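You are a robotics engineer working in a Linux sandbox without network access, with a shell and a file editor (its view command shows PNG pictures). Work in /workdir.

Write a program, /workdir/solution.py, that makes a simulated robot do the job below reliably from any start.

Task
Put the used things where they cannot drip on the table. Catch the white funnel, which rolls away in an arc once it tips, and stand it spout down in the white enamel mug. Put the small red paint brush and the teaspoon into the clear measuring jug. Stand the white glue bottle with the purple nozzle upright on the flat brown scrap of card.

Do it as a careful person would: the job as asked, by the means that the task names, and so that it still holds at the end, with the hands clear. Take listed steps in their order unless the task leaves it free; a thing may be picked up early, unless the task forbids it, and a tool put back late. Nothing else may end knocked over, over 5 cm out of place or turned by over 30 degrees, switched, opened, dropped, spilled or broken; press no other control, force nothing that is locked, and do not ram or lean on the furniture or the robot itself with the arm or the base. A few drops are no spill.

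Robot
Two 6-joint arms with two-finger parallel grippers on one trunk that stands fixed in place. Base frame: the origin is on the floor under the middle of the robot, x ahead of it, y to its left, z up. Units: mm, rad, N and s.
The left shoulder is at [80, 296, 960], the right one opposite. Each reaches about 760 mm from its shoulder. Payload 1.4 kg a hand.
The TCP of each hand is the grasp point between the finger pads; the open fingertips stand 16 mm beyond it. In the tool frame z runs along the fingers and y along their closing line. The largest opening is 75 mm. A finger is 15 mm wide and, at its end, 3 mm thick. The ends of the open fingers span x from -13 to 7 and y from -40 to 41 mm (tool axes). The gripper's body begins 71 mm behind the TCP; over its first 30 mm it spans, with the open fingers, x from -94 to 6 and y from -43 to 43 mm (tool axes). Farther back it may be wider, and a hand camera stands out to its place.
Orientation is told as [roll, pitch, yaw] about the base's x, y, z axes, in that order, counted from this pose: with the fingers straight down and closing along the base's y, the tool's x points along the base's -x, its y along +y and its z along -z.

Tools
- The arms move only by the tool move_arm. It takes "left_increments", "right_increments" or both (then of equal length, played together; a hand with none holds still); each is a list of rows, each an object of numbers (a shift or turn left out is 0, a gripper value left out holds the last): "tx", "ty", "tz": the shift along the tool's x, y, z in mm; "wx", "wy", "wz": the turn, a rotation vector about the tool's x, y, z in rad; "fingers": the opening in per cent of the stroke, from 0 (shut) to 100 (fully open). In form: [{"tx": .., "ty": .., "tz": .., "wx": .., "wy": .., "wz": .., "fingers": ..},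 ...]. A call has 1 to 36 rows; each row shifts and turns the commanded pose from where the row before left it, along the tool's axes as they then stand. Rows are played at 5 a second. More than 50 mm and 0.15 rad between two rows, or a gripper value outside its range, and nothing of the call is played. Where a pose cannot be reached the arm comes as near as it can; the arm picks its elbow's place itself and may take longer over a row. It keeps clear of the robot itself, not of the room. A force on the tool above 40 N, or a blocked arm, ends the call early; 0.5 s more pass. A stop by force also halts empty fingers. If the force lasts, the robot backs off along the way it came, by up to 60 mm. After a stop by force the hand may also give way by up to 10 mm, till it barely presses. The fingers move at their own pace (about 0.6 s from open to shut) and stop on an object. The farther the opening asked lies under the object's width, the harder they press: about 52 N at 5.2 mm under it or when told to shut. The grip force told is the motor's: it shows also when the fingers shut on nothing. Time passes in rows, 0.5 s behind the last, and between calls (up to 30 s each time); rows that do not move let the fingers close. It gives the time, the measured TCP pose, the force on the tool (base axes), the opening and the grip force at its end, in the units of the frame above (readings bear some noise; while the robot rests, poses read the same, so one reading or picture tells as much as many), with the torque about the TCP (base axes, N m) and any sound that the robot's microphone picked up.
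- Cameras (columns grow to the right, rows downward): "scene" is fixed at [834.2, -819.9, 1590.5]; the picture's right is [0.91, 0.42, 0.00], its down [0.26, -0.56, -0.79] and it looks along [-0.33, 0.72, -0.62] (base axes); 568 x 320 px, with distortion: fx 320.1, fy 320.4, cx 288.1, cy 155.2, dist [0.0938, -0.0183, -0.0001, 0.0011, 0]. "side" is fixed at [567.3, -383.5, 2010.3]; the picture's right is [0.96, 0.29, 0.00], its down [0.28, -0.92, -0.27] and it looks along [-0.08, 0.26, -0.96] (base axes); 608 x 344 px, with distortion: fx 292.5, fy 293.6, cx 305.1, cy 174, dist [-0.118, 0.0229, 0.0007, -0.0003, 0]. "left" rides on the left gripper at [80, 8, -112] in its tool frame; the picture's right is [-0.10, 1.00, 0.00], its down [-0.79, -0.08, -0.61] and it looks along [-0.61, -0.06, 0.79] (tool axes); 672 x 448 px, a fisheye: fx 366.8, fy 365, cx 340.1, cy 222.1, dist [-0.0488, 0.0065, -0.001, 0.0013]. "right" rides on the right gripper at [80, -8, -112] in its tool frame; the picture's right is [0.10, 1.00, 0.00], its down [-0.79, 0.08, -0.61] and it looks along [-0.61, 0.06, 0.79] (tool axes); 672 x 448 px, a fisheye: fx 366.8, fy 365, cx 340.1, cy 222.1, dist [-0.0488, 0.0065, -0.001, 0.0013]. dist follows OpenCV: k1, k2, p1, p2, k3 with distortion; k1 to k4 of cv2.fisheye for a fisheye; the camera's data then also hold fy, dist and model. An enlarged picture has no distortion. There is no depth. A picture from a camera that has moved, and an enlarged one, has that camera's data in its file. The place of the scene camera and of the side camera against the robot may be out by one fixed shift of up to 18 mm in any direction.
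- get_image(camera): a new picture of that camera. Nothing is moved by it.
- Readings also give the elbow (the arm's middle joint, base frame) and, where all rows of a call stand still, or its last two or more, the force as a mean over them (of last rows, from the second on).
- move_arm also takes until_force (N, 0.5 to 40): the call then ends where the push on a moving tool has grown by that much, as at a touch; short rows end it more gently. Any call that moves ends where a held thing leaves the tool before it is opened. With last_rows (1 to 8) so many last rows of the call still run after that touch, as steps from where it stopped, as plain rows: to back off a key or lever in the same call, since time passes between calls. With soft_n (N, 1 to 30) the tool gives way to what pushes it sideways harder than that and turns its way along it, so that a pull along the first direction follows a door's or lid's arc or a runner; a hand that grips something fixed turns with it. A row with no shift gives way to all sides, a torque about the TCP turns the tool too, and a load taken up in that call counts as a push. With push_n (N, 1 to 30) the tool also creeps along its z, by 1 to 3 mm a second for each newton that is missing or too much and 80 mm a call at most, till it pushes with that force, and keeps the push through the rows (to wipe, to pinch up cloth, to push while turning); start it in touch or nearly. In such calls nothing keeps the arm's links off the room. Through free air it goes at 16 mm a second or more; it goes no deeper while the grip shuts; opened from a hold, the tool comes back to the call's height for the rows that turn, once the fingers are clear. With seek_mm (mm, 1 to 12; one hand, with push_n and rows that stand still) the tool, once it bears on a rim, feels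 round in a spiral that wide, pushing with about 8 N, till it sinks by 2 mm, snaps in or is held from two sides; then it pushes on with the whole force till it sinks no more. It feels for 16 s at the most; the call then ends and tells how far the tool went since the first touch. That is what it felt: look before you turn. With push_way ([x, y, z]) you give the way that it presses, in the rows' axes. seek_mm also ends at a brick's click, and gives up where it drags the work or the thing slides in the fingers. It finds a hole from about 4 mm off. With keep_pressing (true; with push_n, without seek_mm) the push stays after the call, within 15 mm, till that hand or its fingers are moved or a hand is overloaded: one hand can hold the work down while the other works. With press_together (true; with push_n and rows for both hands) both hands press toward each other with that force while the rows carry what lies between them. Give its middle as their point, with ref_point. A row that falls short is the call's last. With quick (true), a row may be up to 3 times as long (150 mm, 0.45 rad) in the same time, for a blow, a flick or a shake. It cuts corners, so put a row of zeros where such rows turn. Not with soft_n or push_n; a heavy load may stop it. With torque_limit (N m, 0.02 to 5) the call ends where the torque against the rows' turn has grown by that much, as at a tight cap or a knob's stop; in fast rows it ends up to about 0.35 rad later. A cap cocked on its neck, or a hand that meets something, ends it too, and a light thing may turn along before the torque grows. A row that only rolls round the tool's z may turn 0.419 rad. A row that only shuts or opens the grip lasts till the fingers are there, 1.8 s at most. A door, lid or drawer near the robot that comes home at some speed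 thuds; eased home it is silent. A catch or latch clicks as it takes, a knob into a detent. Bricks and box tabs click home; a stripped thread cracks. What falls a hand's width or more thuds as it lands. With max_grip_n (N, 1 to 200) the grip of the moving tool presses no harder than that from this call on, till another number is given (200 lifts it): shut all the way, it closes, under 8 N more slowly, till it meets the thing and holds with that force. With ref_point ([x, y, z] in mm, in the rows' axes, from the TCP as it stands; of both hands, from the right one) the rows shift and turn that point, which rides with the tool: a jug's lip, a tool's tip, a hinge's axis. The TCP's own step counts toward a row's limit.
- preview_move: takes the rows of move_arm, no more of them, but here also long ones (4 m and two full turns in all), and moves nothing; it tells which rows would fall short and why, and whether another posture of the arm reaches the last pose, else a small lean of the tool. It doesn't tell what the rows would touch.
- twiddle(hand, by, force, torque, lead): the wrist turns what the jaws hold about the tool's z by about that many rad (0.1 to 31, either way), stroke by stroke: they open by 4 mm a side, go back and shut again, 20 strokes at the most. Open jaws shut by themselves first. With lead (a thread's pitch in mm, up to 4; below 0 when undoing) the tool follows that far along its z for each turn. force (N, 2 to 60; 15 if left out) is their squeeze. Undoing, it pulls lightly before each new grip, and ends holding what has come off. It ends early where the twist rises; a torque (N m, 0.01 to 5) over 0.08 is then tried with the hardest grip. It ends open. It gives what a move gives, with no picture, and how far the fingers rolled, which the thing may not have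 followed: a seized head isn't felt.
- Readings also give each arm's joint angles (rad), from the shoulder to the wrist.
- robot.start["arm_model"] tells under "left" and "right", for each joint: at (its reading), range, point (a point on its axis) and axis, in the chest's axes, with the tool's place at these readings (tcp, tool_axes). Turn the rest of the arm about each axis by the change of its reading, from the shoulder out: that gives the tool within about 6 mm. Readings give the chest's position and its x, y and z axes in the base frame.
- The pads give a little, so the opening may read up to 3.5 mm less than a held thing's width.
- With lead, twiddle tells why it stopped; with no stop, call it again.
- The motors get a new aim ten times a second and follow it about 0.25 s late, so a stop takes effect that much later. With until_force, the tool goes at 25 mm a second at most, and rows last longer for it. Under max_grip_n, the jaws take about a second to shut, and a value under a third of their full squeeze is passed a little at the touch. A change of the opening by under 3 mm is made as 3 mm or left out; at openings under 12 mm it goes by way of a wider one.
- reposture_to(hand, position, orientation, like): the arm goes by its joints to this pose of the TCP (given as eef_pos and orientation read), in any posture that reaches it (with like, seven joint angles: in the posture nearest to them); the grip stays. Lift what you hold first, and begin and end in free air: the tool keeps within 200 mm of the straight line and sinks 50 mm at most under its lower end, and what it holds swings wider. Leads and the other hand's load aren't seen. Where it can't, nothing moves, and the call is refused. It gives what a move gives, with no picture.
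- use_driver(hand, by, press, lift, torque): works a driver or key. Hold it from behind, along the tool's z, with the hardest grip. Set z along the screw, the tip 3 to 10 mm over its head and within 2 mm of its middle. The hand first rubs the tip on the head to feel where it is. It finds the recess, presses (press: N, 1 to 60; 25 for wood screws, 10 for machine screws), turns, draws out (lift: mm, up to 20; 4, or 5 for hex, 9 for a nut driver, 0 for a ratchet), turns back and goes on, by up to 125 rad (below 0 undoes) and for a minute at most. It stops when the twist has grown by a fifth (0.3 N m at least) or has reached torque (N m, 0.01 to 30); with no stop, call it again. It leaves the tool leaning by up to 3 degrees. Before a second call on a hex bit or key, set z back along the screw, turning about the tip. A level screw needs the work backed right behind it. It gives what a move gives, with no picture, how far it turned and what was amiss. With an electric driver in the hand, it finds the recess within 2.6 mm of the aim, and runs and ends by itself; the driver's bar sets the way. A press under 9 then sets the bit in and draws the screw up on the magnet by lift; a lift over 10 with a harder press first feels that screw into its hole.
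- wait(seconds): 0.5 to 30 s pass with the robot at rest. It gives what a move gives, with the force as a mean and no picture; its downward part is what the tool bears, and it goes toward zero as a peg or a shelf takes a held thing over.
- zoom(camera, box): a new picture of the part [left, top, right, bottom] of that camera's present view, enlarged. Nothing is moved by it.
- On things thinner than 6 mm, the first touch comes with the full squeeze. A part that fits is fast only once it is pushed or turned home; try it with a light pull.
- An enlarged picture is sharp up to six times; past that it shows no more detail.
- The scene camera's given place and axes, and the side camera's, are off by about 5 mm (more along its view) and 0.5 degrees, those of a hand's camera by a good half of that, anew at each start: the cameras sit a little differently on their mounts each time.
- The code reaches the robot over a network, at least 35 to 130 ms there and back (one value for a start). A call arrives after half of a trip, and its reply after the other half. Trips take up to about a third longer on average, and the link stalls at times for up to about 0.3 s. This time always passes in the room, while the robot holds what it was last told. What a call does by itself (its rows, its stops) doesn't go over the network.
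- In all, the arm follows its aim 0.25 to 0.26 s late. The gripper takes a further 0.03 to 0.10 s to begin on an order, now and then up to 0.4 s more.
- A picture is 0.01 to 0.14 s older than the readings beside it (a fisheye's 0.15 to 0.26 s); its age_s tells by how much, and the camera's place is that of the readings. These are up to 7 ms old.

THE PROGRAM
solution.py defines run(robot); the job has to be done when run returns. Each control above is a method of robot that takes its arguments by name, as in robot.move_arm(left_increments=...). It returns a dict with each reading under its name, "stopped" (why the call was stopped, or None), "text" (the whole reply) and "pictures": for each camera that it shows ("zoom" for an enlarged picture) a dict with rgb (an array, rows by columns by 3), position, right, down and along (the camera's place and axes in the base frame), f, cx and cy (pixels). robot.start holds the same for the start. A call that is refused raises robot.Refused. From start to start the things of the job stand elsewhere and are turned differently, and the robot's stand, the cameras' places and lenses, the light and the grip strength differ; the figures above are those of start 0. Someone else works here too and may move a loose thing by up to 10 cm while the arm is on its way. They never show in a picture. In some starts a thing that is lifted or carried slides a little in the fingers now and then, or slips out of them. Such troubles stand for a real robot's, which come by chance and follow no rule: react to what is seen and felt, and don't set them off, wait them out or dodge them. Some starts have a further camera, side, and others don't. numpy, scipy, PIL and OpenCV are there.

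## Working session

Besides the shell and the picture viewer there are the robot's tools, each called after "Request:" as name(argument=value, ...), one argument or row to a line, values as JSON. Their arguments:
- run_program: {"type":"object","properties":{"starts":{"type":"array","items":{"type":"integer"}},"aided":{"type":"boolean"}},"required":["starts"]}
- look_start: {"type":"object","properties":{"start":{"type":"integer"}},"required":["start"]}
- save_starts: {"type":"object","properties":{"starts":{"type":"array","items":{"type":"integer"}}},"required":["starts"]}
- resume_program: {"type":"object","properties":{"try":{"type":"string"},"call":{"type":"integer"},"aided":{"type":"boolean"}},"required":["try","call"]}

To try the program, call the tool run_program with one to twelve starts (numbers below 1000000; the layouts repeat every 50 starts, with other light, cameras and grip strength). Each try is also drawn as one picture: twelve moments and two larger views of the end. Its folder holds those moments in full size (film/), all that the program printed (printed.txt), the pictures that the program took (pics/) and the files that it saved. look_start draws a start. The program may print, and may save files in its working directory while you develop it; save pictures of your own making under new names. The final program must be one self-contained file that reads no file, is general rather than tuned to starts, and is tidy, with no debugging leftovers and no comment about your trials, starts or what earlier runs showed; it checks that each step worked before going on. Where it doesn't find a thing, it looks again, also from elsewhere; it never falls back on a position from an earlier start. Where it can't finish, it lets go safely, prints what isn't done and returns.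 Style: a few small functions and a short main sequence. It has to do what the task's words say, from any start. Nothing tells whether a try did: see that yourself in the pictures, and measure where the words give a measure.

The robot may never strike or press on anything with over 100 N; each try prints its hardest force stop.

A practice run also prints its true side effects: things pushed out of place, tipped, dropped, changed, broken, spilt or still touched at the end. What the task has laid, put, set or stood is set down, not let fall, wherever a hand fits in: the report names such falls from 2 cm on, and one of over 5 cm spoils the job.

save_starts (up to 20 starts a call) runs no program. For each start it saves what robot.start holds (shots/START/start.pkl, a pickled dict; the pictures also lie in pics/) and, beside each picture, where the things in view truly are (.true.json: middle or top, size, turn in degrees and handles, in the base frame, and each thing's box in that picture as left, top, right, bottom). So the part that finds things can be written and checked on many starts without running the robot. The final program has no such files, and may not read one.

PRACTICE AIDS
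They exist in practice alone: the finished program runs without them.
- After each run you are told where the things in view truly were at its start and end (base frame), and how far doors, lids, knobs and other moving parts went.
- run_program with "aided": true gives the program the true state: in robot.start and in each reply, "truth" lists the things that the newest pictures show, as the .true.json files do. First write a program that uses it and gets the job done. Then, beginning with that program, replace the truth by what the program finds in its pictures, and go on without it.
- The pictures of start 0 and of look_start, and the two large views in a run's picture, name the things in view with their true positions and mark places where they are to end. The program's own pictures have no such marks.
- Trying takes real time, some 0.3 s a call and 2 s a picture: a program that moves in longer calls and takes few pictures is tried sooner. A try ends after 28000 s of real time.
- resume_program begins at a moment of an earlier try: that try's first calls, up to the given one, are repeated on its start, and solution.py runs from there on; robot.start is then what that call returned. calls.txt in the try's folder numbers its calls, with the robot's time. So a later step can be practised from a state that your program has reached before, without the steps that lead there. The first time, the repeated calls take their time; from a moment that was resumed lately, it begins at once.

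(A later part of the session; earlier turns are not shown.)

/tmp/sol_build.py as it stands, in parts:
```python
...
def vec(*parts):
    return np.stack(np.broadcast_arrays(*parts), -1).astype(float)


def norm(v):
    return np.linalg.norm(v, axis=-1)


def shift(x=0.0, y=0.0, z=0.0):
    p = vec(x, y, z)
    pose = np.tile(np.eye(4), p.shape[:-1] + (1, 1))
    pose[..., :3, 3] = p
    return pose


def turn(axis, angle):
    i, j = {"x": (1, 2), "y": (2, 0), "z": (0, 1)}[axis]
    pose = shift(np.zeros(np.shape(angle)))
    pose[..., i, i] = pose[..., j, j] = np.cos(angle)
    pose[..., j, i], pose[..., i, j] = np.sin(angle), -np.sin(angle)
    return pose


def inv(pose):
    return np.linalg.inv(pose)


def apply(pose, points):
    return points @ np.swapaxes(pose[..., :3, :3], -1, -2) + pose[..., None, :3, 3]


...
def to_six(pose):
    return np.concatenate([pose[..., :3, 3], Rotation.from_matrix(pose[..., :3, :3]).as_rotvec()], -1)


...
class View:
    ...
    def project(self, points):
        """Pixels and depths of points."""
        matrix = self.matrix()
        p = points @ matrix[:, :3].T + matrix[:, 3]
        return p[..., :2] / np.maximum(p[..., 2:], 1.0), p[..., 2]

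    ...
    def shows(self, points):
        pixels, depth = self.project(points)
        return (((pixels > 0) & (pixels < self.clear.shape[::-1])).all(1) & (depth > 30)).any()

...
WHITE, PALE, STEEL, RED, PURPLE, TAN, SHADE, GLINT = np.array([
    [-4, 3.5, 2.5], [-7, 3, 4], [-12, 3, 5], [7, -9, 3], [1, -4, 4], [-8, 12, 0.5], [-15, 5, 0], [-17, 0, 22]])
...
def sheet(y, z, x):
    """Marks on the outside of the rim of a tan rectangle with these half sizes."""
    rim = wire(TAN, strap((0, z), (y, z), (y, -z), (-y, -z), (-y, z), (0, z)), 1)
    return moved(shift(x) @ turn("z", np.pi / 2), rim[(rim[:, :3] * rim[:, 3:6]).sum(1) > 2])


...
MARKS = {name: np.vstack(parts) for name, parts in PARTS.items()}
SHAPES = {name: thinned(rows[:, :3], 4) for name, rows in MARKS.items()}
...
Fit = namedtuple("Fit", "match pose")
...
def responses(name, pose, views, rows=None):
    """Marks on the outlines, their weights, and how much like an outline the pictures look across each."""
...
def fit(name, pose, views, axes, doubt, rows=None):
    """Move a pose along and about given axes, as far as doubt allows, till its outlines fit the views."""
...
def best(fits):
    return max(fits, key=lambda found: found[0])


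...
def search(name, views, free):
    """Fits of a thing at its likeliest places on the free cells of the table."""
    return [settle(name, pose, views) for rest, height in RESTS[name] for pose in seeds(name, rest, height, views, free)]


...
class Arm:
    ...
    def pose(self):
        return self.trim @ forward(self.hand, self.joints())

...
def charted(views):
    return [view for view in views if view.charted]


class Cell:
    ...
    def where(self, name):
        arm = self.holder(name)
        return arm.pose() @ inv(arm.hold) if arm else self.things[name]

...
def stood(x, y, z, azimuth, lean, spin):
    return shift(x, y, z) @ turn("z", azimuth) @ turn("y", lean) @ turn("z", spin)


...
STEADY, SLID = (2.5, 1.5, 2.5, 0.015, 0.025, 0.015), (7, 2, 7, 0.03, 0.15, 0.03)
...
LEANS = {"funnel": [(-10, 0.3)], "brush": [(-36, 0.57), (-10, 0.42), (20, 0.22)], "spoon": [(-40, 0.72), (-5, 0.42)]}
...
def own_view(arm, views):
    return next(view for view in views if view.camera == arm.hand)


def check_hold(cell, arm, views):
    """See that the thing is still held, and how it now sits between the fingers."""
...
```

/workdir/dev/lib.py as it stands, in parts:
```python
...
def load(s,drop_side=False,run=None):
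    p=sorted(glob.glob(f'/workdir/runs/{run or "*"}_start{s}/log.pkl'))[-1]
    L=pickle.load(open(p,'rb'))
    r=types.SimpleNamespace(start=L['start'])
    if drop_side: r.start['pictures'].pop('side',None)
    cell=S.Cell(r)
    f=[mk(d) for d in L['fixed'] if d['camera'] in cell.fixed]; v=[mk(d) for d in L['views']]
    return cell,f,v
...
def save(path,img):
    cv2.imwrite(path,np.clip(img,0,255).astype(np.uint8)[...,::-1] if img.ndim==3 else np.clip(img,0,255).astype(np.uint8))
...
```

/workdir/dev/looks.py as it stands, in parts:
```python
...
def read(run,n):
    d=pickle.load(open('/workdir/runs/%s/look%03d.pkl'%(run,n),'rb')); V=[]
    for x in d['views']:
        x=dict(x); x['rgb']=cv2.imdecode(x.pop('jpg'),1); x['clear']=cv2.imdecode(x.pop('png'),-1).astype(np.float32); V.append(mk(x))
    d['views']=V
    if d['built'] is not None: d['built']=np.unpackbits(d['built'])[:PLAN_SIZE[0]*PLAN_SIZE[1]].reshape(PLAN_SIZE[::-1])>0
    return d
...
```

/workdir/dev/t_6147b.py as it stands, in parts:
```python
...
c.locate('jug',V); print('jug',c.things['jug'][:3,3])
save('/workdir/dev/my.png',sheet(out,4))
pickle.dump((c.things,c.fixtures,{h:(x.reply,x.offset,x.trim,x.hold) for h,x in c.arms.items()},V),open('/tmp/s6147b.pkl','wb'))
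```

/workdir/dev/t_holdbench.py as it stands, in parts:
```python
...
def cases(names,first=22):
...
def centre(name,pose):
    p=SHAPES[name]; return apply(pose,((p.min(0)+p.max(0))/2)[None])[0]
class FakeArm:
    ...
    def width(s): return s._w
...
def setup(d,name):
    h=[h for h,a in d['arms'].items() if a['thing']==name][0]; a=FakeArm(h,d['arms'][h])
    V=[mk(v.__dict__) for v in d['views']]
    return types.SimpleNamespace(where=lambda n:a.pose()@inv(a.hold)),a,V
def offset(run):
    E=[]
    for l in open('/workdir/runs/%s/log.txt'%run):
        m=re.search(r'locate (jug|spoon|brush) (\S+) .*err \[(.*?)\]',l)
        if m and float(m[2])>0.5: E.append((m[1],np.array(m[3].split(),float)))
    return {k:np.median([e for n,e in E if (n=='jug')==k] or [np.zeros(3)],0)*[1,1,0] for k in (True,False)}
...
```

```bash
cd /workdir; python3 - <<'E'
import glob,re,numpy as np
for name in ('brush','spoon','funnel'):
    rows=[]
    for p in sorted(glob.glob('runs/0[2-4]*/log.txt')):
        if int(p.split('/')[1][:3])<22: continue
        for l in open(p):
            m=re.search(r'^ *(\d+) .*hold %s w (\S+) m (.*?) change \[(.*?)\] \[(.*?)\](.*)'%name,l)
            if m:
                d=np.array(m[4].split(),float); r=np.array(m[5].split(),float)
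                rows.append((p.split('/')[1],m[1],m[2],m[3],d,r,re.sub(r'yaw.*est','est',m[6])))
    print(name,len(rows))
    for r in rows:
        if abs(r[5][1])>5 or np.linalg.norm(r[4])>8: print('  ',*r)
E
```

```text
brush 154
   025_start120 279 23.40 0.40 0.53 0.40 0.55 0.40 0.25 0.29 0.22 [  7.3  -0.5 -14.7] [-0.8 -6.7 -0.9]  err [-4.5 -2.3 -2.3] true tilt 96 est tilt 5
   027_start138 257 23.20 0.46 0.47 0.46 0.66 [0.5 0.6 9.5] [ -0.8 -10.8  -0.2]  err [-9.2 2.0 -1.4] true tilt 10 est tilt 79
   028_start150 385 23.50 0.49 0.60 [  6.7  -2.2 -11.3] [ 0.3 -4.2 -0.4]  err [-2.2 -1.6 -1.5] true tilt 69 est tilt 22
spoon 266
   022_start104 404 7.80 0.40 0.36 0.43 0.53 0.45 0.37 0.39 0.32 [-1.9  0.4  3.7] [-0.  -9.7 -1.3]  err [17.4 5.4 0.9] true tilt 79 est tilt 5
   022_start104 413 7.80 0.37 0.43 0.45 0.40 0.40 0.35 0.36 0.38 [-5.6  0.7 -2.2] [ 0.4 -8.4 -1.6]  err [26.6 4.7 8.0] true tilt 77 est tilt 5
   022_start104 421 1.10 0.18 0.38 0.34 0.28 0.32 0.30 0.35 0.30 [-2.   1.8 -8.4] [-0.2 10.5  1.2]  err [3.8 0.6 8.4] true tilt 89 est tilt 12
   022_start119 575 7.90 0.36 0.44 0.38 0.45 0.33 0.40 0.32 0.30 [-3.2  1.6 -2.5] [-0.5 -8.  -0.3]  err [17.2 0.6 8.5] true tilt 102 est tilt 20
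   022_start119 582 7.90 0.32 0.41 0.42 0.34 0.42 0.30 0.34 0.22 [ 2. -0.  9.] [ 0.3 11.6 -0.3]  err [14.8 0.8 -1.9] true tilt 98 est tilt 4
   022_start119 590 7.90 0.32 0.42 0.46 0.43 0.30 0.43 0.33 0.29 [-2.1  1.2  3.2] [-0.5 -8.1 -0.1]  err [26.9 4.6 5.1] true tilt 104 est tilt 18
   022_start119 597 7.90 0.33 0.42 0.42 0.40 0.43 0.29 0.29 0.31 [ 0.5 -0.4  2.4] [ 0.8 10.2 -0.4]  err [18.5 3.1 -2.8] true tilt 99 est tilt 3
   025_start133 331 7.80 0.18 0.28 0.24 0.23 0.44 0.35 0.32 0.36 [-3.5  1.8 -2.1] [-0.4 25.6 -1.5]  err [-14.8 1.0 5.1] true tilt 88 est tilt 34
   027_start140 454 7.80 0.39 0.57 [ 1.9 -0.1  4. ] [  0.1 -15.8   0.4]  err [7.7 3.9 0.4] true tilt 19 est tilt 74
   028_start146 340 1.60 0.25 0.42 0.32 0.41 0.21 0.43 0.28 0.00 [2.1 0.9 5.7] [-0.4 -8.8 -0.2]  err [6.0 4.8 0.6] true tilt 90 est tilt 99
   028_start147 475 7.60 0.37 0.47 0.38 0.44 0.50 0.34 0.43 0.30 [-7.7 -0.4  5.1] [-0.1  6.1  2.2]  err [1.9 3.4 8.0] true tilt 83 est tilt 13
   028_start150 463 1.40 0.43 0.42 0.46 0.45 0.29 0.45 0.31 0.28 [-0.1  3.6  7.2] [-0.6 -1.6  0.7]  err [-0.8 3.0 3.9] true tilt 100 est tilt 9
   029_start203 409 7.80 0.55 0.62 [4.6 0.1 3.4] [  0.2 -13.2   0.2]  err [2.2 1.0 0.8] true tilt 17 est tilt 77
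   033_start250 378 7.60 0.44 0.52 0.53 0.42 0.35 0.35 0.32 0.27 [10.8 -0.5  5. ] [0.2 4.7 2.2]  err [-3.6 -3.5 -1.6] true tilt 94 est tilt 2
   033_start251 432 7.80 0.53 0.62 [ 2.9 -0.4  7. ] [  0.7 -12.3  -1.3]  err [14.7 -1.1 -1.9] true tilt 16 est tilt 78
   033_start257 1538 1.60 0.41 0.52 0.47 0.42 0.46 0.33 0.46 0.27 [2.3 0.8 1.7] [ 0.3 10.9 -1.9]  err [5.0 9.7 4.0] true tilt 80 est tilt 39
   046_start319 370 7.80 0.26 0.43 0.44 0.27 0.42 0.26 0.23 0.14 [ 3.5 -0.1 -1.3] [-0.1  8.2 -0.7]  err [3.6 10.5 -3.9] true tilt 101 est tilt 2
funnel 408
   022_start121 147 14.20 0.53 0.57 [-3.2  0.1  7.9] [ 0.4 -1.2 -1. ]  err [8.6 -4.2 4.6] true tilt 99 est tilt 82
   022_start128 231 7.50 0.43 0.51 0.50 0.49 0.49 0.43 0.26 0.25 [-10.8   3.7   8.6] [2.  2.4 0.9]  err [3.0 9.3 1.2] true tilt 175 est tilt 4
   025_start120 189 7.50 0.62 0.63 [-8.5 -1.9  3.5] [1.7 5.  1.3]  err [-7.2 0.2 0.1] true tilt 95 est tilt 84
   025_start132 135 14.90 0.61 0.61 [-8.1  2.3  8.8] [-0.1 -2.7  0.5]  err [-4.5 -2.7 0.6] true tilt 0 est tilt 178
   027_start140 143 15.40 0.48 0.51 0.52 0.51 0.48 0.52 0.27 0.20 [6.6 0.3 4.9] [-0.3 -2.   0.2]  err [5.2 3.7 3.6] true tilt 98 est tilt 81
   027_start184 149 11.90 0.26 0.57 [17.9 -2.9  6.5] [ 1.3 -2.9 -1.6]  err [5.2 -4.6 -2.3] true tilt 96 est tilt 83
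   029_start215 138 16.50 0.67 0.67 [-3.6  0.3  7.7] [-0.5 -2.8 -0.3]  err [2.6 -5.0 0.5] true tilt 0 est tilt 177
   030_start242 148 15.00 0.57 0.57 [ 2.5  1.7 11.7] [-0.  -1.8  0.7]  err [8.5 -0.7 3.2] true tilt 101 est tilt 81
   030_start245 134 15.80 0.69 0.71 [-4.7 -0.4  8.3] [ 0.1 -2.1 -0.4]  err [-2.5 -5.7 -1.3] true tilt 0 est tilt 178
   033_start257 135 16.10 0.67 0.67 [-3.1 -0.3  8.1] [-0.4 -2.4 -0.1]  err [-2.3 8.7 0.9] true tilt 0 est tilt 178
   038_start328 180 6.40 0.34 0.50 0.49 0.48 0.48 0.30 0.20 0.22 [-10.2  -3.3   3. ] [1.8 5.7 1.4]  err [-5.8 11.3 2.8] true tilt 101 est tilt 78
   038_start6116 179 7.60 0.66 0.67 [-7.2 -3.8  1.7] [1.  4.5 2. ]  err [6.6 3.9 -0.8] true tilt 94 est tilt 85
   038_start6117 194 6.40 0.55 0.53 [-1.1  0.4 11.1] [-1.8  0.6 -0.1]  err [-7.2 15.3 1.0] true tilt 178 est tilt 2
   046_start328 190 6.00 0.39 0.42 0.41 0.42 0.33 0.37 0.32 0.27 [-4.  -0.2  7.3] [1.3 0.4 0.5]  err [-2.1 12.6 -0.9] true tilt 176 est tilt 2
   046_start6117 183 7.20 0.36 0.49 0.49 0.47 0.26 0.21 0.20 0.20 [-13.9   2.4   2.4] [-2.5  8.2 -0.7]  err [-2.2 8.1 7.3] true tilt 105 est tilt 76
```

```bash
cd /workdir/dev; export OMP_NUM_THREADS=1; cat > t_pivot.py <<'E'
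from t_holdbench import *
def pivot_err(name,P,t):
    """estimated minus true lean, degrees"""
    if abs(P[2,2])>0.6:
        return np.degrees(np.arccos(np.clip(P[2,0],-1,1)))-t['tilt']
    z=apply(P,SHAPES[name])[:,2]; return np.degrees(((z.max()-z.min())-(t['foot_top_z'][1]-t['foot_top_z'][0]))/125)
if __name__=='__main__':
    for run,n,name,kind in cases(['spoon']):
        d=read(run,n); t=d['truth'].get(NAMES[name])
        if not t: continue
        c,a,V=setup(d,name); P=c.where(name); e=pivot_err(name,P,t)
        if a.width()>5 and abs(e)>5: print(run,n,kind,'w %.1f'%a.width(),'prior err %.0f'%e,'axis z %.2f'%P[2,2],t['tilt'],t['foot_top_z'],[v.camera[:2] for v in V])
E
python3 t_pivot.py
```

```text
022_start104 22 carrycheck_way w 7.0 prior err -5 axis z 0.00 15 [923.0, 948.0] ['le', 'ri', 'si', 'sc']
022_start104 23 set_downcheck_way w 7.0 prior err -6 axis z 0.00 15 [895.0, 921.0] ['le', 'ri', 'si', 'sc']
022_start104 29 jug w 7.8 prior err 7 axis z 0.99 77 [1045.0, 1187.0] ['le', 'ri', 'si', 'sc', 'sc']
022_start119 30 jug w 7.9 prior err 8 axis z 0.96 98 [1043.0, 1184.0] ['le', 'ri', 'si', 'sc', 'sc']
025_start123 23 set_downcheck_way w 6.7 prior err -8 axis z 0.00 7 [886.0, 917.0] ['le', 'ri', 'si', 'sc']
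025_start123 37 carrycheck_way w 7.7 prior err -5 axis z 0.00 18 [926.0, 951.0] ['le', 'ri', 'si', 'sc']
025_start123 38 set_downcheck_way w 7.7 prior err -5 axis z 0.00 18 [902.0, 927.0] ['le', 'ri', 'si', 'sc']
025_start133 22 jug w 7.8 prior err -6 axis z 0.99 88 [1045.0, 1185.0] ['le', 'ri', 'si', 'sc', 'sc']
025_start133 23 jug w 7.8 prior err -32 axis z 0.89 94 [1043.0, 1184.0] ['le', 'ri', 'si', 'sc', 'sc']
025_start134 27 deliverpick_up w 7.6 prior err -5 axis z 0.01 17 [921.0, 946.0] ['le', 'ri', 'si', 'sc']
027_start138 22 carrycheck_way w 6.7 prior err -5 axis z -0.01 5 [926.0, 951.0] ['le', 'ri', 'si', 'sc']
027_start138 23 set_downcheck_way w 6.7 prior err -5 axis z 0.00 5 [903.0, 928.0] ['le', 'ri', 'si', 'sc']
027_start140 33 deliverpick_up w 7.8 prior err -21 axis z 0.00 19 [891.0, 950.0] ['le', 'ri', 'si', 'sc']
027_start140 34 jug w 7.8 prior err -7 axis z 1.00 101 [1043.0, 1183.0] ['le', 'ri', 'si', 'sc', 'sc']
028_start146 28 jug w 7.6 prior err -7 axis z 0.93 81 [1045.0, 1186.0] ['le', 'ri', 'si', 'sc', 'sc']
029_start203 27 delivercarry w 7.8 prior err -19 axis z 0.00 17 [894.0, 949.0] ['le', 'ri', 'si', 'sc']
030_start226 36 carrycheck_way w 6.5 prior err -10 axis z -0.00 8 [913.0, 947.0] ['le', 'ri', 'si', 'sc']
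030_start226 37 set_downcheck_way w 6.5 prior err -7 axis z -0.00 6 [892.0, 921.0] ['le', 'ri', 'si', 'sc']
030_start227 23 set_downcheck_way w 7.8 prior err -9 axis z -0.01 8 [888.0, 921.0] ['le', 'ri', 'si', 'sc']
030_start236 25 carrycheck_way w 6.6 prior err -7 axis z -0.00 21 [920.0, 948.0] ['le', 'ri', 'si', 'sc']
030_start236 30 delivercarry w 7.9 prior err -15 axis z -0.00 13 [900.0, 945.0] ['le', 'ri', 'si', 'sc']
030_start236 31 jug w 7.9 prior err -12 axis z 0.97 89 [1044.0, 1185.0] ['le', 'ri', 'si', 'sc', 'sc']
030_start245 24 delivercarry w 7.7 prior err -5 axis z 0.01 20 [926.0, 951.0] ['le', 'ri', 'si', 'sc']
033_start250 20 delivercarry w 7.8 prior err -6 axis z 0.00 23 [923.0, 950.0] ['le', 'ri', 'si', 'sc']
033_start251 30 delivercarry w 7.8 prior err -17 axis z 0.00 16 [895.0, 946.0] ['le', 'ri', 'si', 'sc']
038_start328 26 carrycheck_way w 6.9 prior err -7 axis z 0.00 9 [918.0, 947.0] ['le', 'ri', 'si', 'sc']
038_start328 27 set_downcheck_way w 6.9 prior err -5 axis z -0.00 9 [896.0, 921.0] ['le', 'ri', 'si', 'sc']
046_start319 23 delivercarry w 7.8 prior err -5 axis z 0.01 17 [923.0, 948.0] ['le', 'ri', 'si', 'sc']
046_start319 25 jug w 7.8 prior err -10 axis z 1.00 104 [1051.0, 1191.0] ['le', 'ri', 'si', 'sc', 'sc']
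046_start388 28 delivercarry w 6.8 prior err -15 axis z 0.00 14 [903.0, 950.0] ['le', 'ri', 'si', 'sc']
046_start388 29 carrycheck_way w 6.8 prior err -19 axis z -0.00 17 [901.0, 955.0] ['le', 'ri', 'si', 'sc']
046_start388 30 set_downcheck_way w 6.8 prior err -14 axis z 0.00 13 [875.0, 920.0] ['le', 'ri', 'si', 'sc']
```

```bash
cd /workdir/dev; export OMP_NUM_THREADS=1; cat > t_pivot2.py <<'E'
from t_pivot import *
out=[]
for run,n,name,kind in cases(['spoon'],first=28):
    if kind!='jug': continue
    d=read(run,n); t=d['truth'].get(NAMES[name])
    if not t: continue
    c,a,V=setup(d,name); P=c.where(name)
    W=[(responses(name,P,[v])[1].sum(),k) for k,v in enumerate(V) if v.camera!=a.hand and v.charted]
    w,k=max(W); v=V[k]; p=v.project(apply(P,vec(0,0,55)[None]))[0][0]; r=85*v.lens[0,0]/v.project(P[:3,3][None])[1][0]; s=200/(2*r)
    M=np.array([[s,0,-s*(p[0]-r)],[0,s,-s*(p[1]-r)]]); im=cv2.warpAffine(v.rgb,M,(200,200),flags=cv2.INTER_CUBIC)
    q=v.project(P[:3,3][None])[0][0]; cv2.circle(im,tuple(map(int,M@[*q,1])),2,(0,255,0),-1)
    cv2.putText(im,'%s %s %d'%(run[:3]+run[9:],v.camera[:2],w),(3,12),0,0.4,(255,255,0),1); out.append(im)
    if len(out)==48: break
save('/workdir/dev/my.png',sheet(out,8))
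E
python3 t_pivot2.py
```

```text
(no output)
```

View /workdir/dev/my.png

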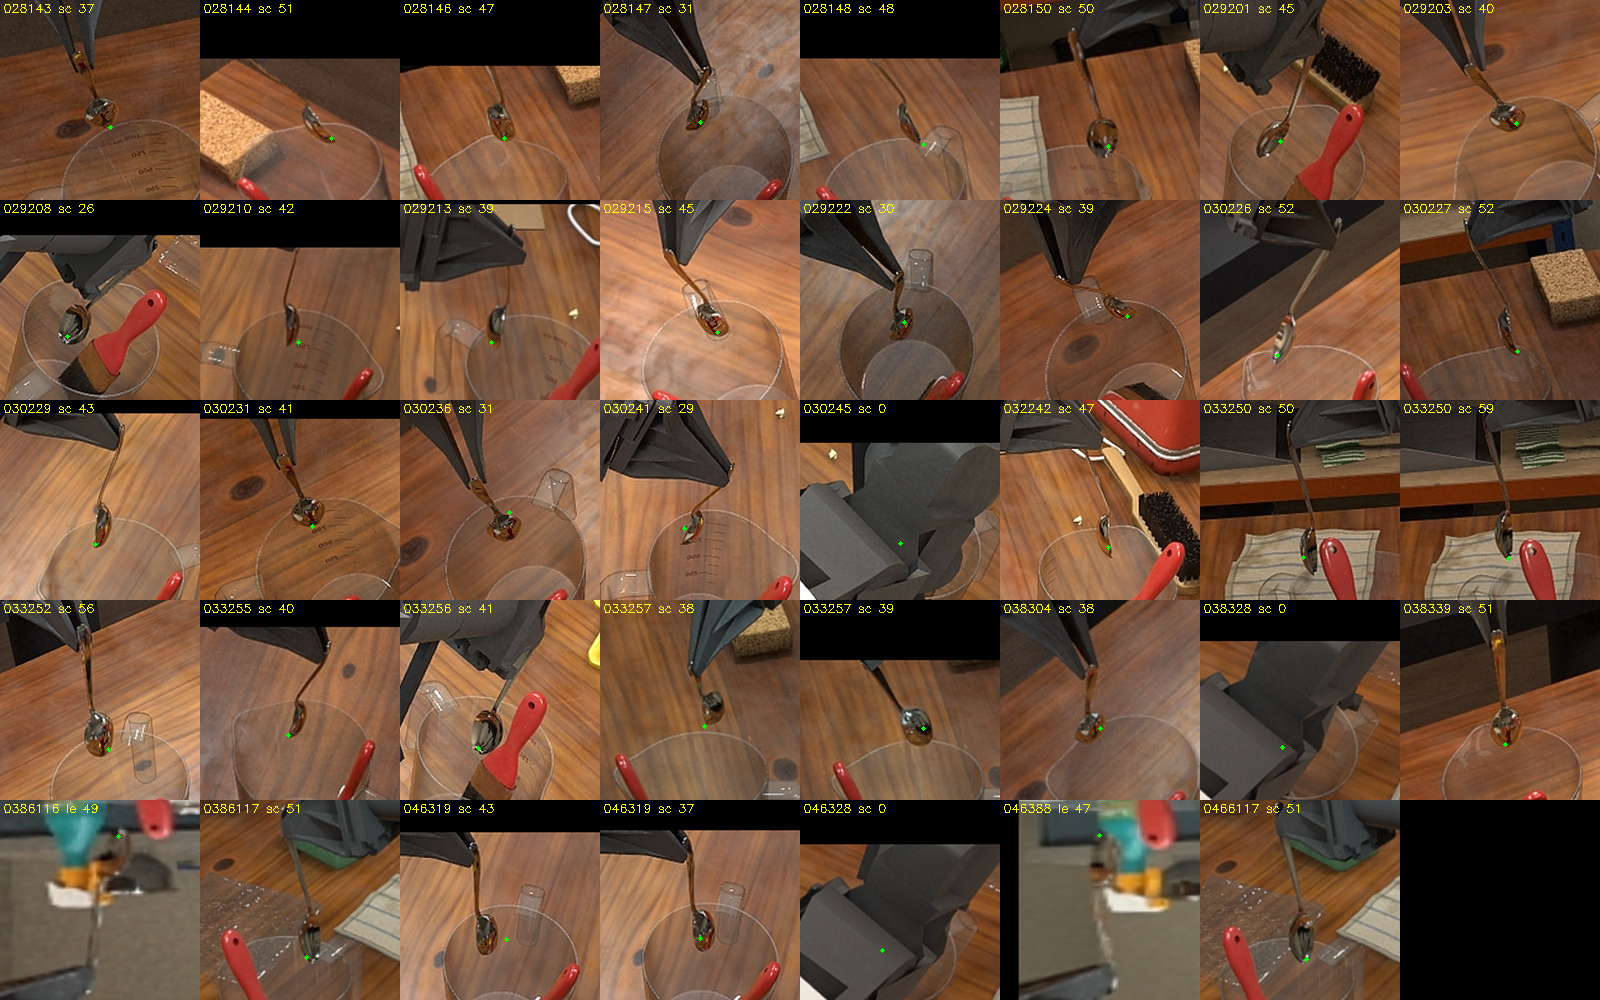

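```bash
cd /workdir/dev; export OMP_NUM_THREADS=1; cat > t_pivot3.py <<'E'
from t_pivot import *
COL={'steel':STEEL,'dark':(-7,-3,0),'dark2':(-12,0,2),'dark3':(-4,-2,0),'shade':SHADE}
PV=np.arange(-6,7)*0.1; part=int(sys.argv[1]); R=[]
for i,(run,n,name,kind) in enumerate([x for x in cases(['spoon']) if x[3] in('jug','delivercarry','deliverpick_up')]):
    if i%2!=part: continue
    d=read(run,n); t=d['truth'].get(NAMES[name])
    if not t: continue
    c,a,V=setup(d,name); tool=a.pose()
    if a.width()<5: continue
    at=lambda p:tool@turn('y',p)@inv(a.hold)
    if abs(at(0)[2,2])>0.6:
        ps=np.linspace(-.7,.7,71); star=ps[np.argmin([abs(pivot_err(name,at(p),t)) for p in ps])]
    else:
        e=pivot_err(name,at(0),t); star=0
        if e<-9:
            ps=np.linspace(-.5,.5,51); ps=[p for p in ps if at(p)[2,2]>0]; star=ps[np.argmin([abs(pivot_err(name,at(p),t)+2) for p in ps])]
    O=[v for v in V if v.charted and v.camera!=a.hand and v.shows(apply(at(0),SHAPES[name]))]; own=[v for v in V if v.camera==a.hand]
    row={}
    for k,col in COL.items():
        M=MARKS[name].copy(); M[:,6:9]=col
        row[k]=[fit(name,at(star+p),O,shift(),(4,4,3,0,0,0),M).match for p in PV]
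    row['own']=[fit(name,at(star+p),own,tool,(3,1.5,3,0.01,0.02,0.015)).match for p in PV]
    R.append((run,n,kind,star,row))
pickle.dump(R,open('/tmp/pv%d.pkl'%part,'wb'))
E
time (python3 t_pivot3.py 0 & python3 t_pivot3.py 1; wait)
cat > t_pivot4.py <<'E'
import pickle,numpy as np
np.set_printoptions(precision=2,suppress=True,linewidth=200)
R=pickle.load(open('/tmp/pv0.pkl','rb'))+pickle.load(open('/tmp/pv1.pkl','rb'))
for hover in (0,1):
    Q=[r for r in R if (r[2]=='jug')==hover]; print('hover' if hover else 'lift',len(Q))
    for k in Q[0][4]:
        A=np.array([r[4][k] for r in Q]); t=A[:,5:8].max(1); f=np.maximum(A[:,:4].max(1),A[:,9:].max(1))
        print('%-6s'%k,A.mean(0),'true',np.percentile(t,[5,25,50]),'false',np.percentile(f,[50,95,100]),'margin',np.percentile(t-f,[0,5,25,50]))
E
python3 t_pivot4.py
```

```text
lift 100
steel  [0.21 0.24 0.29 0.34 0.43 0.52 0.56 0.53 0.45 0.37 0.31 0.29 0.27] true [0.39 0.54 0.59] false [0.42 0.56 0.59] margin [-0.13 -0.    0.09  0.19]
dark   [0.25 0.27 0.32 0.36 0.43 0.53 0.57 0.54 0.45 0.39 0.35 0.33 0.3 ] true [0.38 0.54 0.62] false [0.42 0.57 0.62] margin [-0.16 -0.01  0.08  0.18]
dark2  [0.25 0.29 0.33 0.39 0.47 0.57 0.61 0.58 0.49 0.41 0.36 0.33 0.31] true [0.41 0.58 0.65] false [0.45 0.59 0.66] margin [-0.19 -0.01  0.11  0.19]
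dark3  [0.2  0.22 0.27 0.31 0.37 0.46 0.5  0.47 0.39 0.33 0.3  0.27 0.25] true [0.35 0.47 0.54] false [0.36 0.51 0.56] margin [-0.04 -0.01  0.08  0.17]
shade  [0.25 0.29 0.34 0.39 0.48 0.57 0.62 0.59 0.49 0.42 0.36 0.34 0.32] true [0.41 0.6  0.66] false [0.46 0.6  0.66] margin [-0.22 -0.01  0.09  0.18]
own    [0.45 0.47 0.51 0.55 0.58 0.6  0.61 0.62 0.63 0.62 0.58 0.58 0.56] true [0.5  0.6  0.64] false [0.65 0.71 0.74] margin [-0.43 -0.07 -0.01 -0.  ]
hover 56
steel  [0.21 0.21 0.21 0.23 0.25 0.28 0.34 0.34 0.29 0.24 0.19 0.18 0.16] true [0.17 0.34 0.39] false [0.3  0.43 0.46] margin [-0.29 -0.14  0.03  0.08]
dark   [0.26 0.28 0.28 0.29 0.34 0.44 0.54 0.48 0.38 0.29 0.26 0.25 0.23] true [0.24 0.49 0.57] false [0.34 0.47 0.56] margin [-0.33 -0.08  0.1   0.22]
dark2  [0.26 0.28 0.27 0.29 0.32 0.41 0.5  0.46 0.38 0.28 0.25 0.24 0.22] true [0.25 0.44 0.54] false [0.36 0.48 0.56] margin [-0.39 -0.09  0.08  0.2 ]
dark3  [0.21 0.21 0.22 0.23 0.26 0.37 0.46 0.41 0.31 0.23 0.2  0.19 0.17] true [0.21 0.4  0.48] false [0.28 0.4  0.48] margin [-0.26 -0.07  0.1   0.21]
shade  [0.27 0.27 0.28 0.29 0.32 0.41 0.51 0.47 0.38 0.28 0.25 0.24 0.22] true [0.29 0.46 0.56] false [0.36 0.46 0.54] margin [-0.38 -0.11  0.09  0.21]
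own    [0.4  0.41 0.43 0.46 0.46 0.47 0.47 0.47 0.46 0.46 0.46 0.47 0.46] true [0.32 0.43 0.49] false [0.5  0.62 0.67] margin [-0.12 -0.08 -0.03 -0.01]
real	1m4.200s
user	2m4.588s
sys	0m0.171s
```

```bash
cd /workdir/dev; export OMP_NUM_THREADS=1; cat > t_pivot5.py <<'E'
from t_pivot import *
DK=MARKS['spoon'].copy(); DK[:,6:9]=(-7,-3,0)
PV=np.arange(-5,6)*0.09
def cur(c,a,V): S.check_hold(c,a,V)
def make(label,thr=0.42,pen=0.2,step=0.05,dbt=(4,4,3,0,0,0),trim=True,rows2=None,slid=(7,2,7,0.02,0.025,0.02)):
    def f(c,a,V):
        own=S.own_view(a,V); O=[v for v in charted(V) if v is not own]; tool=a.pose()
        P=tool@turn('y',PV)@inv(a.hold)
        F=[fit('spoon',p,O,shift(),dbt,DK) for p in P]
        k=np.argmax(np.array([x.match for x in F])-pen*abs(PV)-step*(PV!=0))
        if F[k].match>thr:
            a.hold=inv(P[k])@tool
            if not own.charted and trim:
                ch=F[k].pose@inv(P[k]); a.trim,own.pose=ch@a.trim,ch@own.pose
        tool=a.pose(); W=O+[own]
        found=fit('spoon',tool@inv(a.hold),W,tool,STEADY,rows2)
        s,p=fit('spoon',tool@inv(a.hold),W,tool,slid,rows2)
        found=best([found,Fit(s-0.06-0.4*max(0.55-s,0),p)])
        if found.match>0.42: a.hold=inv(found.pose)@tool
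    f.__name__=label; return f
exec(open(sys.argv[2]).read())
part=int(sys.argv[1]); R=[]; name='spoon'
for i,(run,n,name,kind) in enumerate([x for x in cases(['spoon']) if x[3] in('jug','delivercarry','deliverpick_up')]):
    if i%2!=part: continue
    d=read(run,n); t=d['truth'].get(NAMES[name])
    if not t: continue
    c,a,V=setup(d,name); tool=a.pose(); hold=a.hold
    if a.width()<5: continue
    at=lambda p:tool@turn('y',p)@inv(hold)
    if abs(at(0)[2,2])>0.6:
        ps=np.linspace(-.7,.7,71); star=ps[np.argmin([abs(pivot_err(name,at(p),t)) for p in ps])]
    else:
        e=pivot_err(name,at(0),t); star=0
        if e<-9:
            ps=np.linspace(-.5,.5,51); ps=[p for p in ps if at(p)[2,2]>0]; star=ps[np.argmin([abs(pivot_err(name,at(p),t)+2) for p in ps])]
    T=at(star); T=shift(*(np.array(t['centre'])+offset(run)[kind=='jug']-centre(name,T)))@T
    row={}
    for f in VARIANTS:
        es=[]
        for inj in (None,0.3,-0.3):
            c,a,V=setup(d,name)
            if inj: a.hold=inv(at(star+inj))@tool
            f(c,a,V); P=c.where(name)
            es.append((norm(P[:3,3]-T[:3,3]),to_six(inv(tool)@P@inv(T)@tool)[4]))
        row[f.__name__]=es
    R.append((run,n,kind,star,row))
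pickle.dump(R,open('/tmp/pw%d.pkl'%part,'wb'))
E
cat > /tmp/v1.py <<'E'
VARIANTS=[none,cur,make('a'),make('notrim',trim=False),make('dk2',rows2=DK),make('wide',dbt=(7,7,4,0,0,0))]
E
cat > t_pivot6.py <<'E'
import pickle,numpy as np
np.set_printoptions(precision=0,suppress=True,linewidth=200)
R=pickle.load(open('/tmp/pw0.pkl','rb'))+pickle.load(open('/tmp/pw1.pkl','rb'))
for hover in (0,1):
    Q=[r for r in R if (r[2]=='jug')==hover]; print('hover' if hover else 'lift',len(Q),' tip error mm 50/75/90/97/100 as recorded | injected ;  pivot deg')
    for k in Q[0][4]:
        A=np.array([r[4][k] for r in Q]); q=[50,75,90,97,100]
        print('%-7s'%k,np.percentile(A[:,0,0],q),'%.1f'%A[:,0,0].mean(),'|',np.percentile(A[:,1:,0],q),'%.1f'%A[:,1:,0].mean(),';',np.percentile(np.degrees(abs(A[:,0,1])),q),np.percentile(np.degrees(abs(A[:,1:,1])),q))
for r in R:
    e=np.array([v[0][0] for v in r[4].values()])
    if e.max()>22: print(*r[:3],'%.2f'%r[3],e)
E
time (python3 t_pivot5.py 0 /tmp/v1.py & python3 t_pivot5.py 1 /tmp/v1.py; wait); python3 t_pivot6.py
```

```text
lift 100  tip error mm 50/75/90/97/100 as recorded | injected ;  pivot deg
none    [ 3.  4.  6. 34. 49.] 5.0 | [36. 38. 39. 40. 47.] 35.3 ; [ 0.  0.  0. 20. 25.] [17. 17. 17. 17. 17.]
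cur     [ 3.  4.  5. 12. 31.] 3.7 | [ 5. 11. 30. 37. 40.] 9.7 ; [ 1.  1.  2.  9. 20.] [ 3.  7. 16. 17. 19.]
a       [ 3.  4.  6. 12. 31.] 4.0 | [ 5. 10. 29. 36. 43.] 9.5 ; [ 1.  1.  2.  8. 24.] [ 3.  7. 16. 17. 21.]
notrim  [ 3.  4.  6. 10. 31.] 3.6 | [ 5. 13. 30. 37. 47.] 9.9 ; [ 1.  1.  2.  7. 19.] [ 3.  8. 16. 17. 27.]
dk2     [ 3.  5.  7. 10. 31.] 3.9 | [ 5. 11. 32. 37. 41.] 9.9 ; [ 1.  1.  2.  4. 20.] [ 2.  6. 16. 17. 18.]
wide    [ 3.  4.  6. 12. 31.] 3.8 | [ 5. 11. 27. 36. 43.] 9.5 ; [ 1.  1.  2.  8. 20.] [ 3.  8. 16. 17. 18.]
hover 56  tip error mm 50/75/90/97/100 as recorded | injected ;  pivot deg
none    [ 5.  9. 16. 22. 62.] 8.0 | [38. 40. 44. 48. 50.] 38.0 ; [ 1.  2.  7. 11. 32.] [17. 17. 17. 17. 17.]
cur     [ 7.  9. 18. 25. 62.] 9.1 | [37. 40. 45. 48. 50.] 34.0 ; [ 2.  4.  7. 11. 32.] [17. 17. 17. 18. 19.]
a       [ 5.  7. 12. 19. 62.] 7.3 | [ 6. 16. 36. 40. 47.] 12.1 ; [ 1.  3.  5.  7. 32.] [ 3.  7. 17. 17. 19.]
notrim  [ 6.  8. 14. 27. 62.] 8.4 | [ 8. 18. 36. 41. 47.] 14.1 ; [ 2.  3.  5.  9. 32.] [ 3.  7. 17. 17. 19.]
dk2     [ 4.  7. 10. 22. 62.] 6.6 | [ 5. 15. 37. 45. 51.] 11.9 ; [ 1.  2.  5.  8. 32.] [ 2.  6. 17. 18. 19.]
wide    [ 5.  8. 13. 23. 62.] 7.7 | [ 7. 17. 36. 40. 46.] 12.8 ; [ 2.  3.  7.  8. 32.] [ 3.  7. 17. 17. 19.]
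022_start104 28 jug -0.04 [ 2. 25.  5.  2.  5.  5.]
029_start203 27 delivercarry -0.40 [42. 13. 11. 11.  9. 12.]
030_start236 30 delivercarry -0.32 [34. 17. 10. 10.  9. 11.]
046_start388 28 delivercarry 0.34 [31. 31. 31. 31. 31. 31.]
022_start104 29 jug 0.12 [24. 24. 24. 40. 35. 24.]
022_start119 29 jug 0.00 [ 3.  3. 13.  3.  3. 23.]
025_start133 23 jug -0.56 [62. 62. 62. 62. 62. 62.]
027_start140 33 deliverpick_up -0.44 [49. 12. 31.  7.  4. 13.]
030_start236 31 jug -0.20 [18. 24.  2.  8.  3.  2.]
033_start251 30 delivercarry -0.38 [41. 10.  3.  8.  7.  8.]
046_start388 34 delivercarry 0.00 [ 3.  1. 24.  1.  2.  1.]
real	2m41.048s
user	5m9.423s
sys	0m0.233s
```

```bash
cd /workdir/dev; export OMP_NUM_THREADS=1; cat > /tmp/v2.py <<'E'
def one(label,thr=0.42,pen=0.2,step=0.05,dbt=(4,4,3,0,0,0),slid=(5,2,5,0.015,0.025,0.015),col=(-7,-3,0),thr2=0.42):
    D=MARKS['spoon'].copy(); D[:,6:9]=col
    def f(c,a,V):
        own=S.own_view(a,V); O=[v for v in charted(V) if v is not own]; tool=a.pose()
        P=tool@turn('y',PV)@inv(a.hold)
        F=[fit('spoon',p,O,shift(),dbt,D) for p in P]
        k=np.argmax(np.array([x.match for x in F])-pen*abs(PV)-step*(PV!=0))
        if F[k].match>thr:
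            a.hold=inv(P[k])@tool
            if not own.charted:
                ch=F[k].pose@inv(P[k]); a.trim,own.pose=ch@a.trim,ch@own.pose
        tool=a.pose(); W=O+[own]
        found=fit('spoon',tool@inv(a.hold),W,tool,slid,D)
        if found.match>thr2: a.hold=inv(found.pose)@tool
    f.__name__=label; return f
VARIANTS=[none,make('dk2',rows2=DK),one('one'),one('one4',slid=(3.5,1.5,3.5,0.015,0.02,0.015)),one('pen.1',pen=0.1,step=0.04),one('thr.35',thr=0.35,pen=0.15),one('shade',col=SHADE),one('mid',col=(-9,-2,1))]
E
time (python3 t_pivot5.py 0 /tmp/v2.py & python3 t_pivot5.py 1 /tmp/v2.py; wait); python3 t_pivot6.py
```

```text
lift 100  tip error mm 50/75/90/97/100 as recorded | injected ;  pivot deg
none    [ 3.  4.  6. 34. 49.] 5.0 | [36. 38. 39. 40. 47.] 35.3 ; [ 0.  0.  0. 20. 25.] [17. 17. 17. 17. 17.]
dk2     [ 3.  4.  7.  9. 31.] 3.8 | [ 5. 12. 35. 39. 51.] 10.7 ; [ 1.  1.  2.  4. 20.] [ 2.  7. 17. 18. 27.]
one     [ 3.  5.  8. 12. 31.] 4.3 | [ 5. 13. 32. 37. 42.] 9.9 ; [ 1.  1.  1.  8. 20.] [ 3.  7. 16. 17. 18.]
one4    [ 3.  5.  7. 11. 29.] 4.1 | [ 5. 13. 34. 39. 42.] 10.8 ; [ 0.  1.  1.  8. 20.] [ 3.  8. 17. 17. 18.]
pen.1   [ 3.  5.  7. 11. 29.] 4.1 | [ 5. 10. 21. 37. 51.] 8.5 ; [ 1.  1.  2.  8. 20.] [ 3.  6. 15. 17. 28.]
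thr.35  [ 3.  5.  7. 11. 24.] 3.9 | [ 5. 11. 30. 39. 41.] 9.5 ; [ 1.  1.  2.  6. 19.] [ 3.  6. 16. 17. 19.]
shade   [ 3.  5.  7. 12. 28.] 3.9 | [ 4.  9. 26. 36. 41.] 8.8 ; [ 0.  1.  2.  8. 20.] [ 3.  6. 16. 17. 18.]
mid     [ 3.  5.  8. 10. 27.] 3.9 | [ 5.  9. 30. 37. 41.] 9.3 ; [ 0.  1.  2.  6. 20.] [ 3.  6. 16. 17. 18.]
hover 56  tip error mm 50/75/90/97/100 as recorded | injected ;  pivot deg
none    [ 5.  9. 16. 22. 62.] 8.0 | [38. 40. 44. 48. 50.] 38.0 ; [ 1.  2.  7. 11. 32.] [17. 17. 17. 17. 17.]
dk2     [ 4.  7.  9. 23. 62.] 6.4 | [ 5. 17. 38. 44. 48.] 12.1 ; [ 1.  2.  5.  8. 32.] [ 3.  6. 17. 18. 19.]
one     [ 5.  7. 10. 23. 62.] 6.7 | [ 5. 11. 35. 41. 49.] 11.2 ; [ 1.  3.  6.  7. 32.] [ 3.  6. 17. 17. 18.]
one4    [ 5.  7.  9. 19. 62.] 6.4 | [ 5. 14. 35. 40. 49.] 11.8 ; [ 1.  2.  5.  7. 32.] [ 3.  6. 17. 18. 18.]
pen.1   [ 5.  7. 10. 32. 62.] 7.1 | [ 5.  9. 32. 38. 48.] 9.9 ; [ 1.  3.  6. 12. 32.] [ 3.  5. 16. 17. 18.]
thr.35  [ 5.  7. 10. 38. 51.] 7.4 | [ 5.  9. 31. 38. 48.] 10.0 ; [ 1.  3.  5. 12. 32.] [ 2.  5. 17. 17. 18.]
shade   [ 6. 10. 15. 29. 62.] 8.5 | [ 7. 16. 36. 47. 51.] 12.7 ; [ 1.  3.  7. 15. 32.] [ 3.  9. 17. 17. 18.]
mid     [ 5.  8. 14. 31. 62.] 7.7 | [ 6. 14. 36. 43. 48.] 11.7 ; [ 1.  3.  6. 12. 32.] [ 2.  6. 17. 18. 18.]
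022_start104 28 jug -0.04 [ 2.  5.  5.  5. 30.  5. 25. 29.]
025_start133 22 jug -0.10 [ 4.  3.  4.  4.  3. 10. 26.  3.]
029_start203 27 delivercarry -0.40 [42.  9. 12. 11. 11. 11. 11. 11.]
030_start236 30 delivercarry -0.32 [34.  9.  6.  9.  7.  6.  9.  9.]
046_start388 28 delivercarry 0.34 [31. 31. 31. 29. 29. 24. 28. 27.]
022_start104 29 jug 0.12 [24. 35. 34. 31. 35. 32. 33. 34.]
025_start133 23 jug -0.56 [62. 62. 62. 62. 62. 50. 62. 62.]
027_start140 33 deliverpick_up -0.44 [49.  4.  4.  4. 11.  4. 16.  3.]
030_start245 34 jug 0.00 [ 4.  4.  4.  4.  4. 51.  4.  4.]
032_start242 14 delivercarry 0.00 [ 8.  9. 24.  4.  7.  2.  6.  7.]
033_start251 30 delivercarry -0.38 [41.  7. 10. 11.  6.  7. 13. 10.]
046_start388 34 delivercarry 0.00 [ 3.  2.  3. 25.  3.  3.  2.  2.]
real	3m47.792s
user	7m20.995s
sys	0m0.189s
```

```bash
cd /workdir/dev; export OMP_NUM_THREADS=1; cat > t_in2.py <<'E'
from t_holdbench import *
COL={'steel':STEEL,'dark':(-7,-3,0),'mid':(-9,-2,1),'shade':SHADE}
C=[]
for p in sorted(glob.glob('/workdir/runs/*/log.txt')):
    run=p.split('/')[-2]
    if int(run[:3])<28: continue
    for l in open(p):
        if ' look ' in l and 'in_place' in l: C.append((run,int(l.split()[3])))
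part=int(sys.argv[1]); R=[]
for run,n in C[part::2]:
    d=read(run,n)
    if 'jug' not in d['things'] or 'funnel' not in d['done'] and 'brush' not in d['things']: continue
    home=d['things']['jug']; t=d['truth'].get('teaspoon'); tj=d['truth'].get('measuring jug')
    if 'brush' in d['done'] and 'spoon' not in d['done']: kind='spoon'
    elif 'funnel' in d['done'] and 'brush' not in d['done']: kind='brush'
    else: continue
    V=charted(d['views']); row={}
    poses=[home@turn('z',az)@stood(x,0,5,0,lean,0) for az in np.arange(12)*np.pi/6 for x,lean in LEANS['spoon']]
    for k,col in COL.items():
        M=MARKS['spoon'].copy(); M[:,6:9]=col
        row[k]=best(fit('spoon',P,V,P@shift(z=80),(9,9,4,0.12,0.12,0.4),M) for P in poses).match
    R.append((run,n,kind,row))
pickle.dump(R,open('/tmp/pi%d.pkl'%part,'wb'))
E
time (python3 t_in2.py 0 & python3 t_in2.py 1; wait); python3 - <<'E'
import pickle,numpy as np
np.set_printoptions(precision=2,suppress=True,linewidth=200)
R=pickle.load(open('/tmp/pi0.pkl','rb'))+pickle.load(open('/tmp/pi1.pkl','rb'))
for k in R[0][3]:
    for kind in ('spoon','brush'):
        A=[r[3][k] for r in R if r[2]==kind]; print(k,kind,len(A),np.percentile(A,[0,5,25,50,75,95,100]))
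E
```

```text
steel spoon 70 [0.32 0.34 0.38 0.4  0.44 0.47 0.54]
steel brush 39 [0.28 0.31 0.32 0.34 0.35 0.39 0.4 ]
dark spoon 70 [0.36 0.43 0.46 0.48 0.51 0.55 0.62]
dark brush 39 [0.35 0.37 0.41 0.43 0.45 0.48 0.5 ]
mid spoon 70 [0.36 0.42 0.46 0.48 0.51 0.55 0.6 ]
mid brush 39 [0.37 0.38 0.4  0.43 0.45 0.47 0.48]
shade spoon 70 [0.38 0.42 0.47 0.5  0.53 0.57 0.59]
shade brush 39 [0.38 0.38 0.41 0.44 0.46 0.49 0.5 ]
real	1m57.731s
user	3m51.799s
sys	0m0.465s
```

```bash
cd /workdir/dev; export OMP_NUM_THREADS=1; cp -r ../src /tmp/src_056; cp ../solution.py /tmp/solution_056.py; cat ed.py; cat t_entry.py; cat t_plan.py
```

```text
def sub(path, old, new):
    path='/workdir/'+{'A':'src/a_base.py','B':'src/b_views.py','C':'src/c_shapes.py','S':'src/c_sight.py','D':'src/d_motion.py','E':'src/e_cell.py','G':'src/g_plans.py','H':'src/h_skills.py','K':'dev/hooks.py'}[path]
    s=open(path).read(); assert s.count(old)==1,(path,old,s.count(old)); open(path,'w').write(s.replace(old,new))
from t_plan import *
import t_plan
R=[]; ch=S.choose
def choose_(cell,name):
    j=ch(cell,name)
    if j.goal.base=='jug':
        F=frame(cell,j.goal); way=F@between(j.down@j.hold,j.above@j.hold,np.linspace(0,1,30))@inv(j.hold)
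        P=apply(way,SHAPES[name]); jug=apply(cell.things['jug'],SHAPES['jug']); rim=jug[jug[:,2]>TABLE+135]
        tip=apply(way,SHAPES[name][SHAPES[name][:,2]<30])
        a=cKDTree(rim).query(tip)[0].min(); b=cKDTree(apply(cell.things['brush'],SHAPES['brush'])).query(P)[0].min() if name=='spoon' else 0
        w=cKDTree(jug[jug[:,2]>TABLE+12]).query(P)[0].min()
        h=Space(j.arm,cell.cloud(j.arm,name)).hand_room(inverse(j.arm.hand,way@j.hold),10,FINGER_BALLS).min()
        R.append((name,a,b,w,h,j.down[2,3],j.merit))
    return j
t_plan.choose=choose_
for s in range(int(sys.argv[1]),int(sys.argv[2])):
    cell=fake(s); cell.things['funnel']=cell.things['mug']@shift(z=5); o=[play(cell,n) for n in('brush','spoon')]
    if any('FAIL' in x or len(x)>3 for x in o): print(s,o)
for n in('brush','spoon'):
    A=np.array([r[1:] for r in R if r[0]==n]); print(n,len(A),'tip-rim, brush, wall, hand, z, merit'); print(np.percentile(A,[0,10,50,90],axis=0))
from lib import *
def put(a,q,w=75):
    T=forward(a.hand,q); a.command=T; a.reply=dict(a.reply); a.reply[a.hand+'_eef_pos']=T[:3,3]; a.reply[a.hand+'_orientation']=Rotation.from_matrix((T@DOWN)[:3,:3]).as_euler('xyz'); a.reply[a.hand+'_grip_width']=w
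def fake(s):
    r=types.SimpleNamespace(start=pickle.load(open(f'/workdir/shots/{s}/start.pkl','rb')))
    cell=Cell(r); cell.fixtures=np.zeros((0,3))
    for n in NAMES: cell.things[n]=true_pose(s,n)@RESTS[n][0][0]
    for a in cell.arms.values(): put(a,mirrored(a.hand,PARKED))
    return cell
def play(cell,name):
    o=[]
    for k in range(5):
        try: j=choose(cell,name)
        except Trouble: return o+['FAIL']
        a=j.arm; H=j.hold; side=np.arctan2(-H[1,2],-H[0,2])
        o.append('%s%s>%s %.0f'%(a.hand[0],j.grip.make.__name__[3:6],j.goal.base or ('tab' if j.goal.rise else 'air'),j.merit)+(' s%.2f h%.0f'%(side,H[2,3]) if name in('spoon','brush') else '')+(' z%.0f'%j.down[2,3] if j.goal.base=='jug' else ''))
        D=frame(cell,j.goal)@j.down; T=cell.where(name)@H
        o.append('b%.2f/%.2f'%(inverse(a.hand,np.array([T,T@BACK,LIFT@T]))[:,2].min()-CRANK,inverse(a.hand,np.array([D@H,frame(cell,j.goal)@j.above@H]))[:,2].min()-CRANK))
        if not j.goal.rise:
            a.thing,a.hold,a.grip=name,H,j.grip; put(a,inverse(a.hand,D@H),16); p=plan(cell,cell.other(a),name,RIM,GOALS[name]); o.append('rim %.0f'%p.merit)
            a.thing=a.grip=None; put(a,mirrored(a.hand,PARKED))
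            if p.merit==-np.inf: return o+['FAIL']
            j=p; D=frame(cell,j.goal)@j.down
        cell.things[name]=D
        if j.goal is GOALS[name]:
            if name=='brush':
                z=D[:3,2]; az=np.arctan2(z[1],z[0]); off=(j.down[:2,3]@[np.cos(az),np.sin(az)]); cell.things[name]=shift(*D[:2,3],885)@stood(0,0,0,az,np.arctan2(51-off,140),0); o.append('az%.1f o%.0f'%(az,off))
            cell.done.add(name); return o
        cell.laid[name].append(middle(name,D))
    return o+['FAIL']
if __name__=='__main__':
  names=sys.argv[3].split(',') if len(sys.argv)>3 else list(HOME); move=len(sys.argv)>4
  for s in range(int(sys.argv[1]),int(sys.argv[2])):
    cell=fake(s); o=[]; rng=np.random.default_rng(s)
    for n in HOME:
        if n in names:
            if move:
                for _ in range(50):
                    a=rng.uniform(0,6.3); P=shift(80*np.cos(a),80*np.sin(a))@cell.things[n]
                    if min(cKDTree(apply(cell.things[m],SHAPES[m])[:,:2]).query(apply(P,SHAPES[n])[:,:2])[0].min() for m in NAMES if m!=n)>15: cell.things[n]=P; break
            o.append(n[:3]+': '+' '.join(play(cell,n)))
        elif n=='funnel': cell.things[n]=cell.things['mug']@shift(z=5)
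    print(s,' | '.join(o),flush=True)
```

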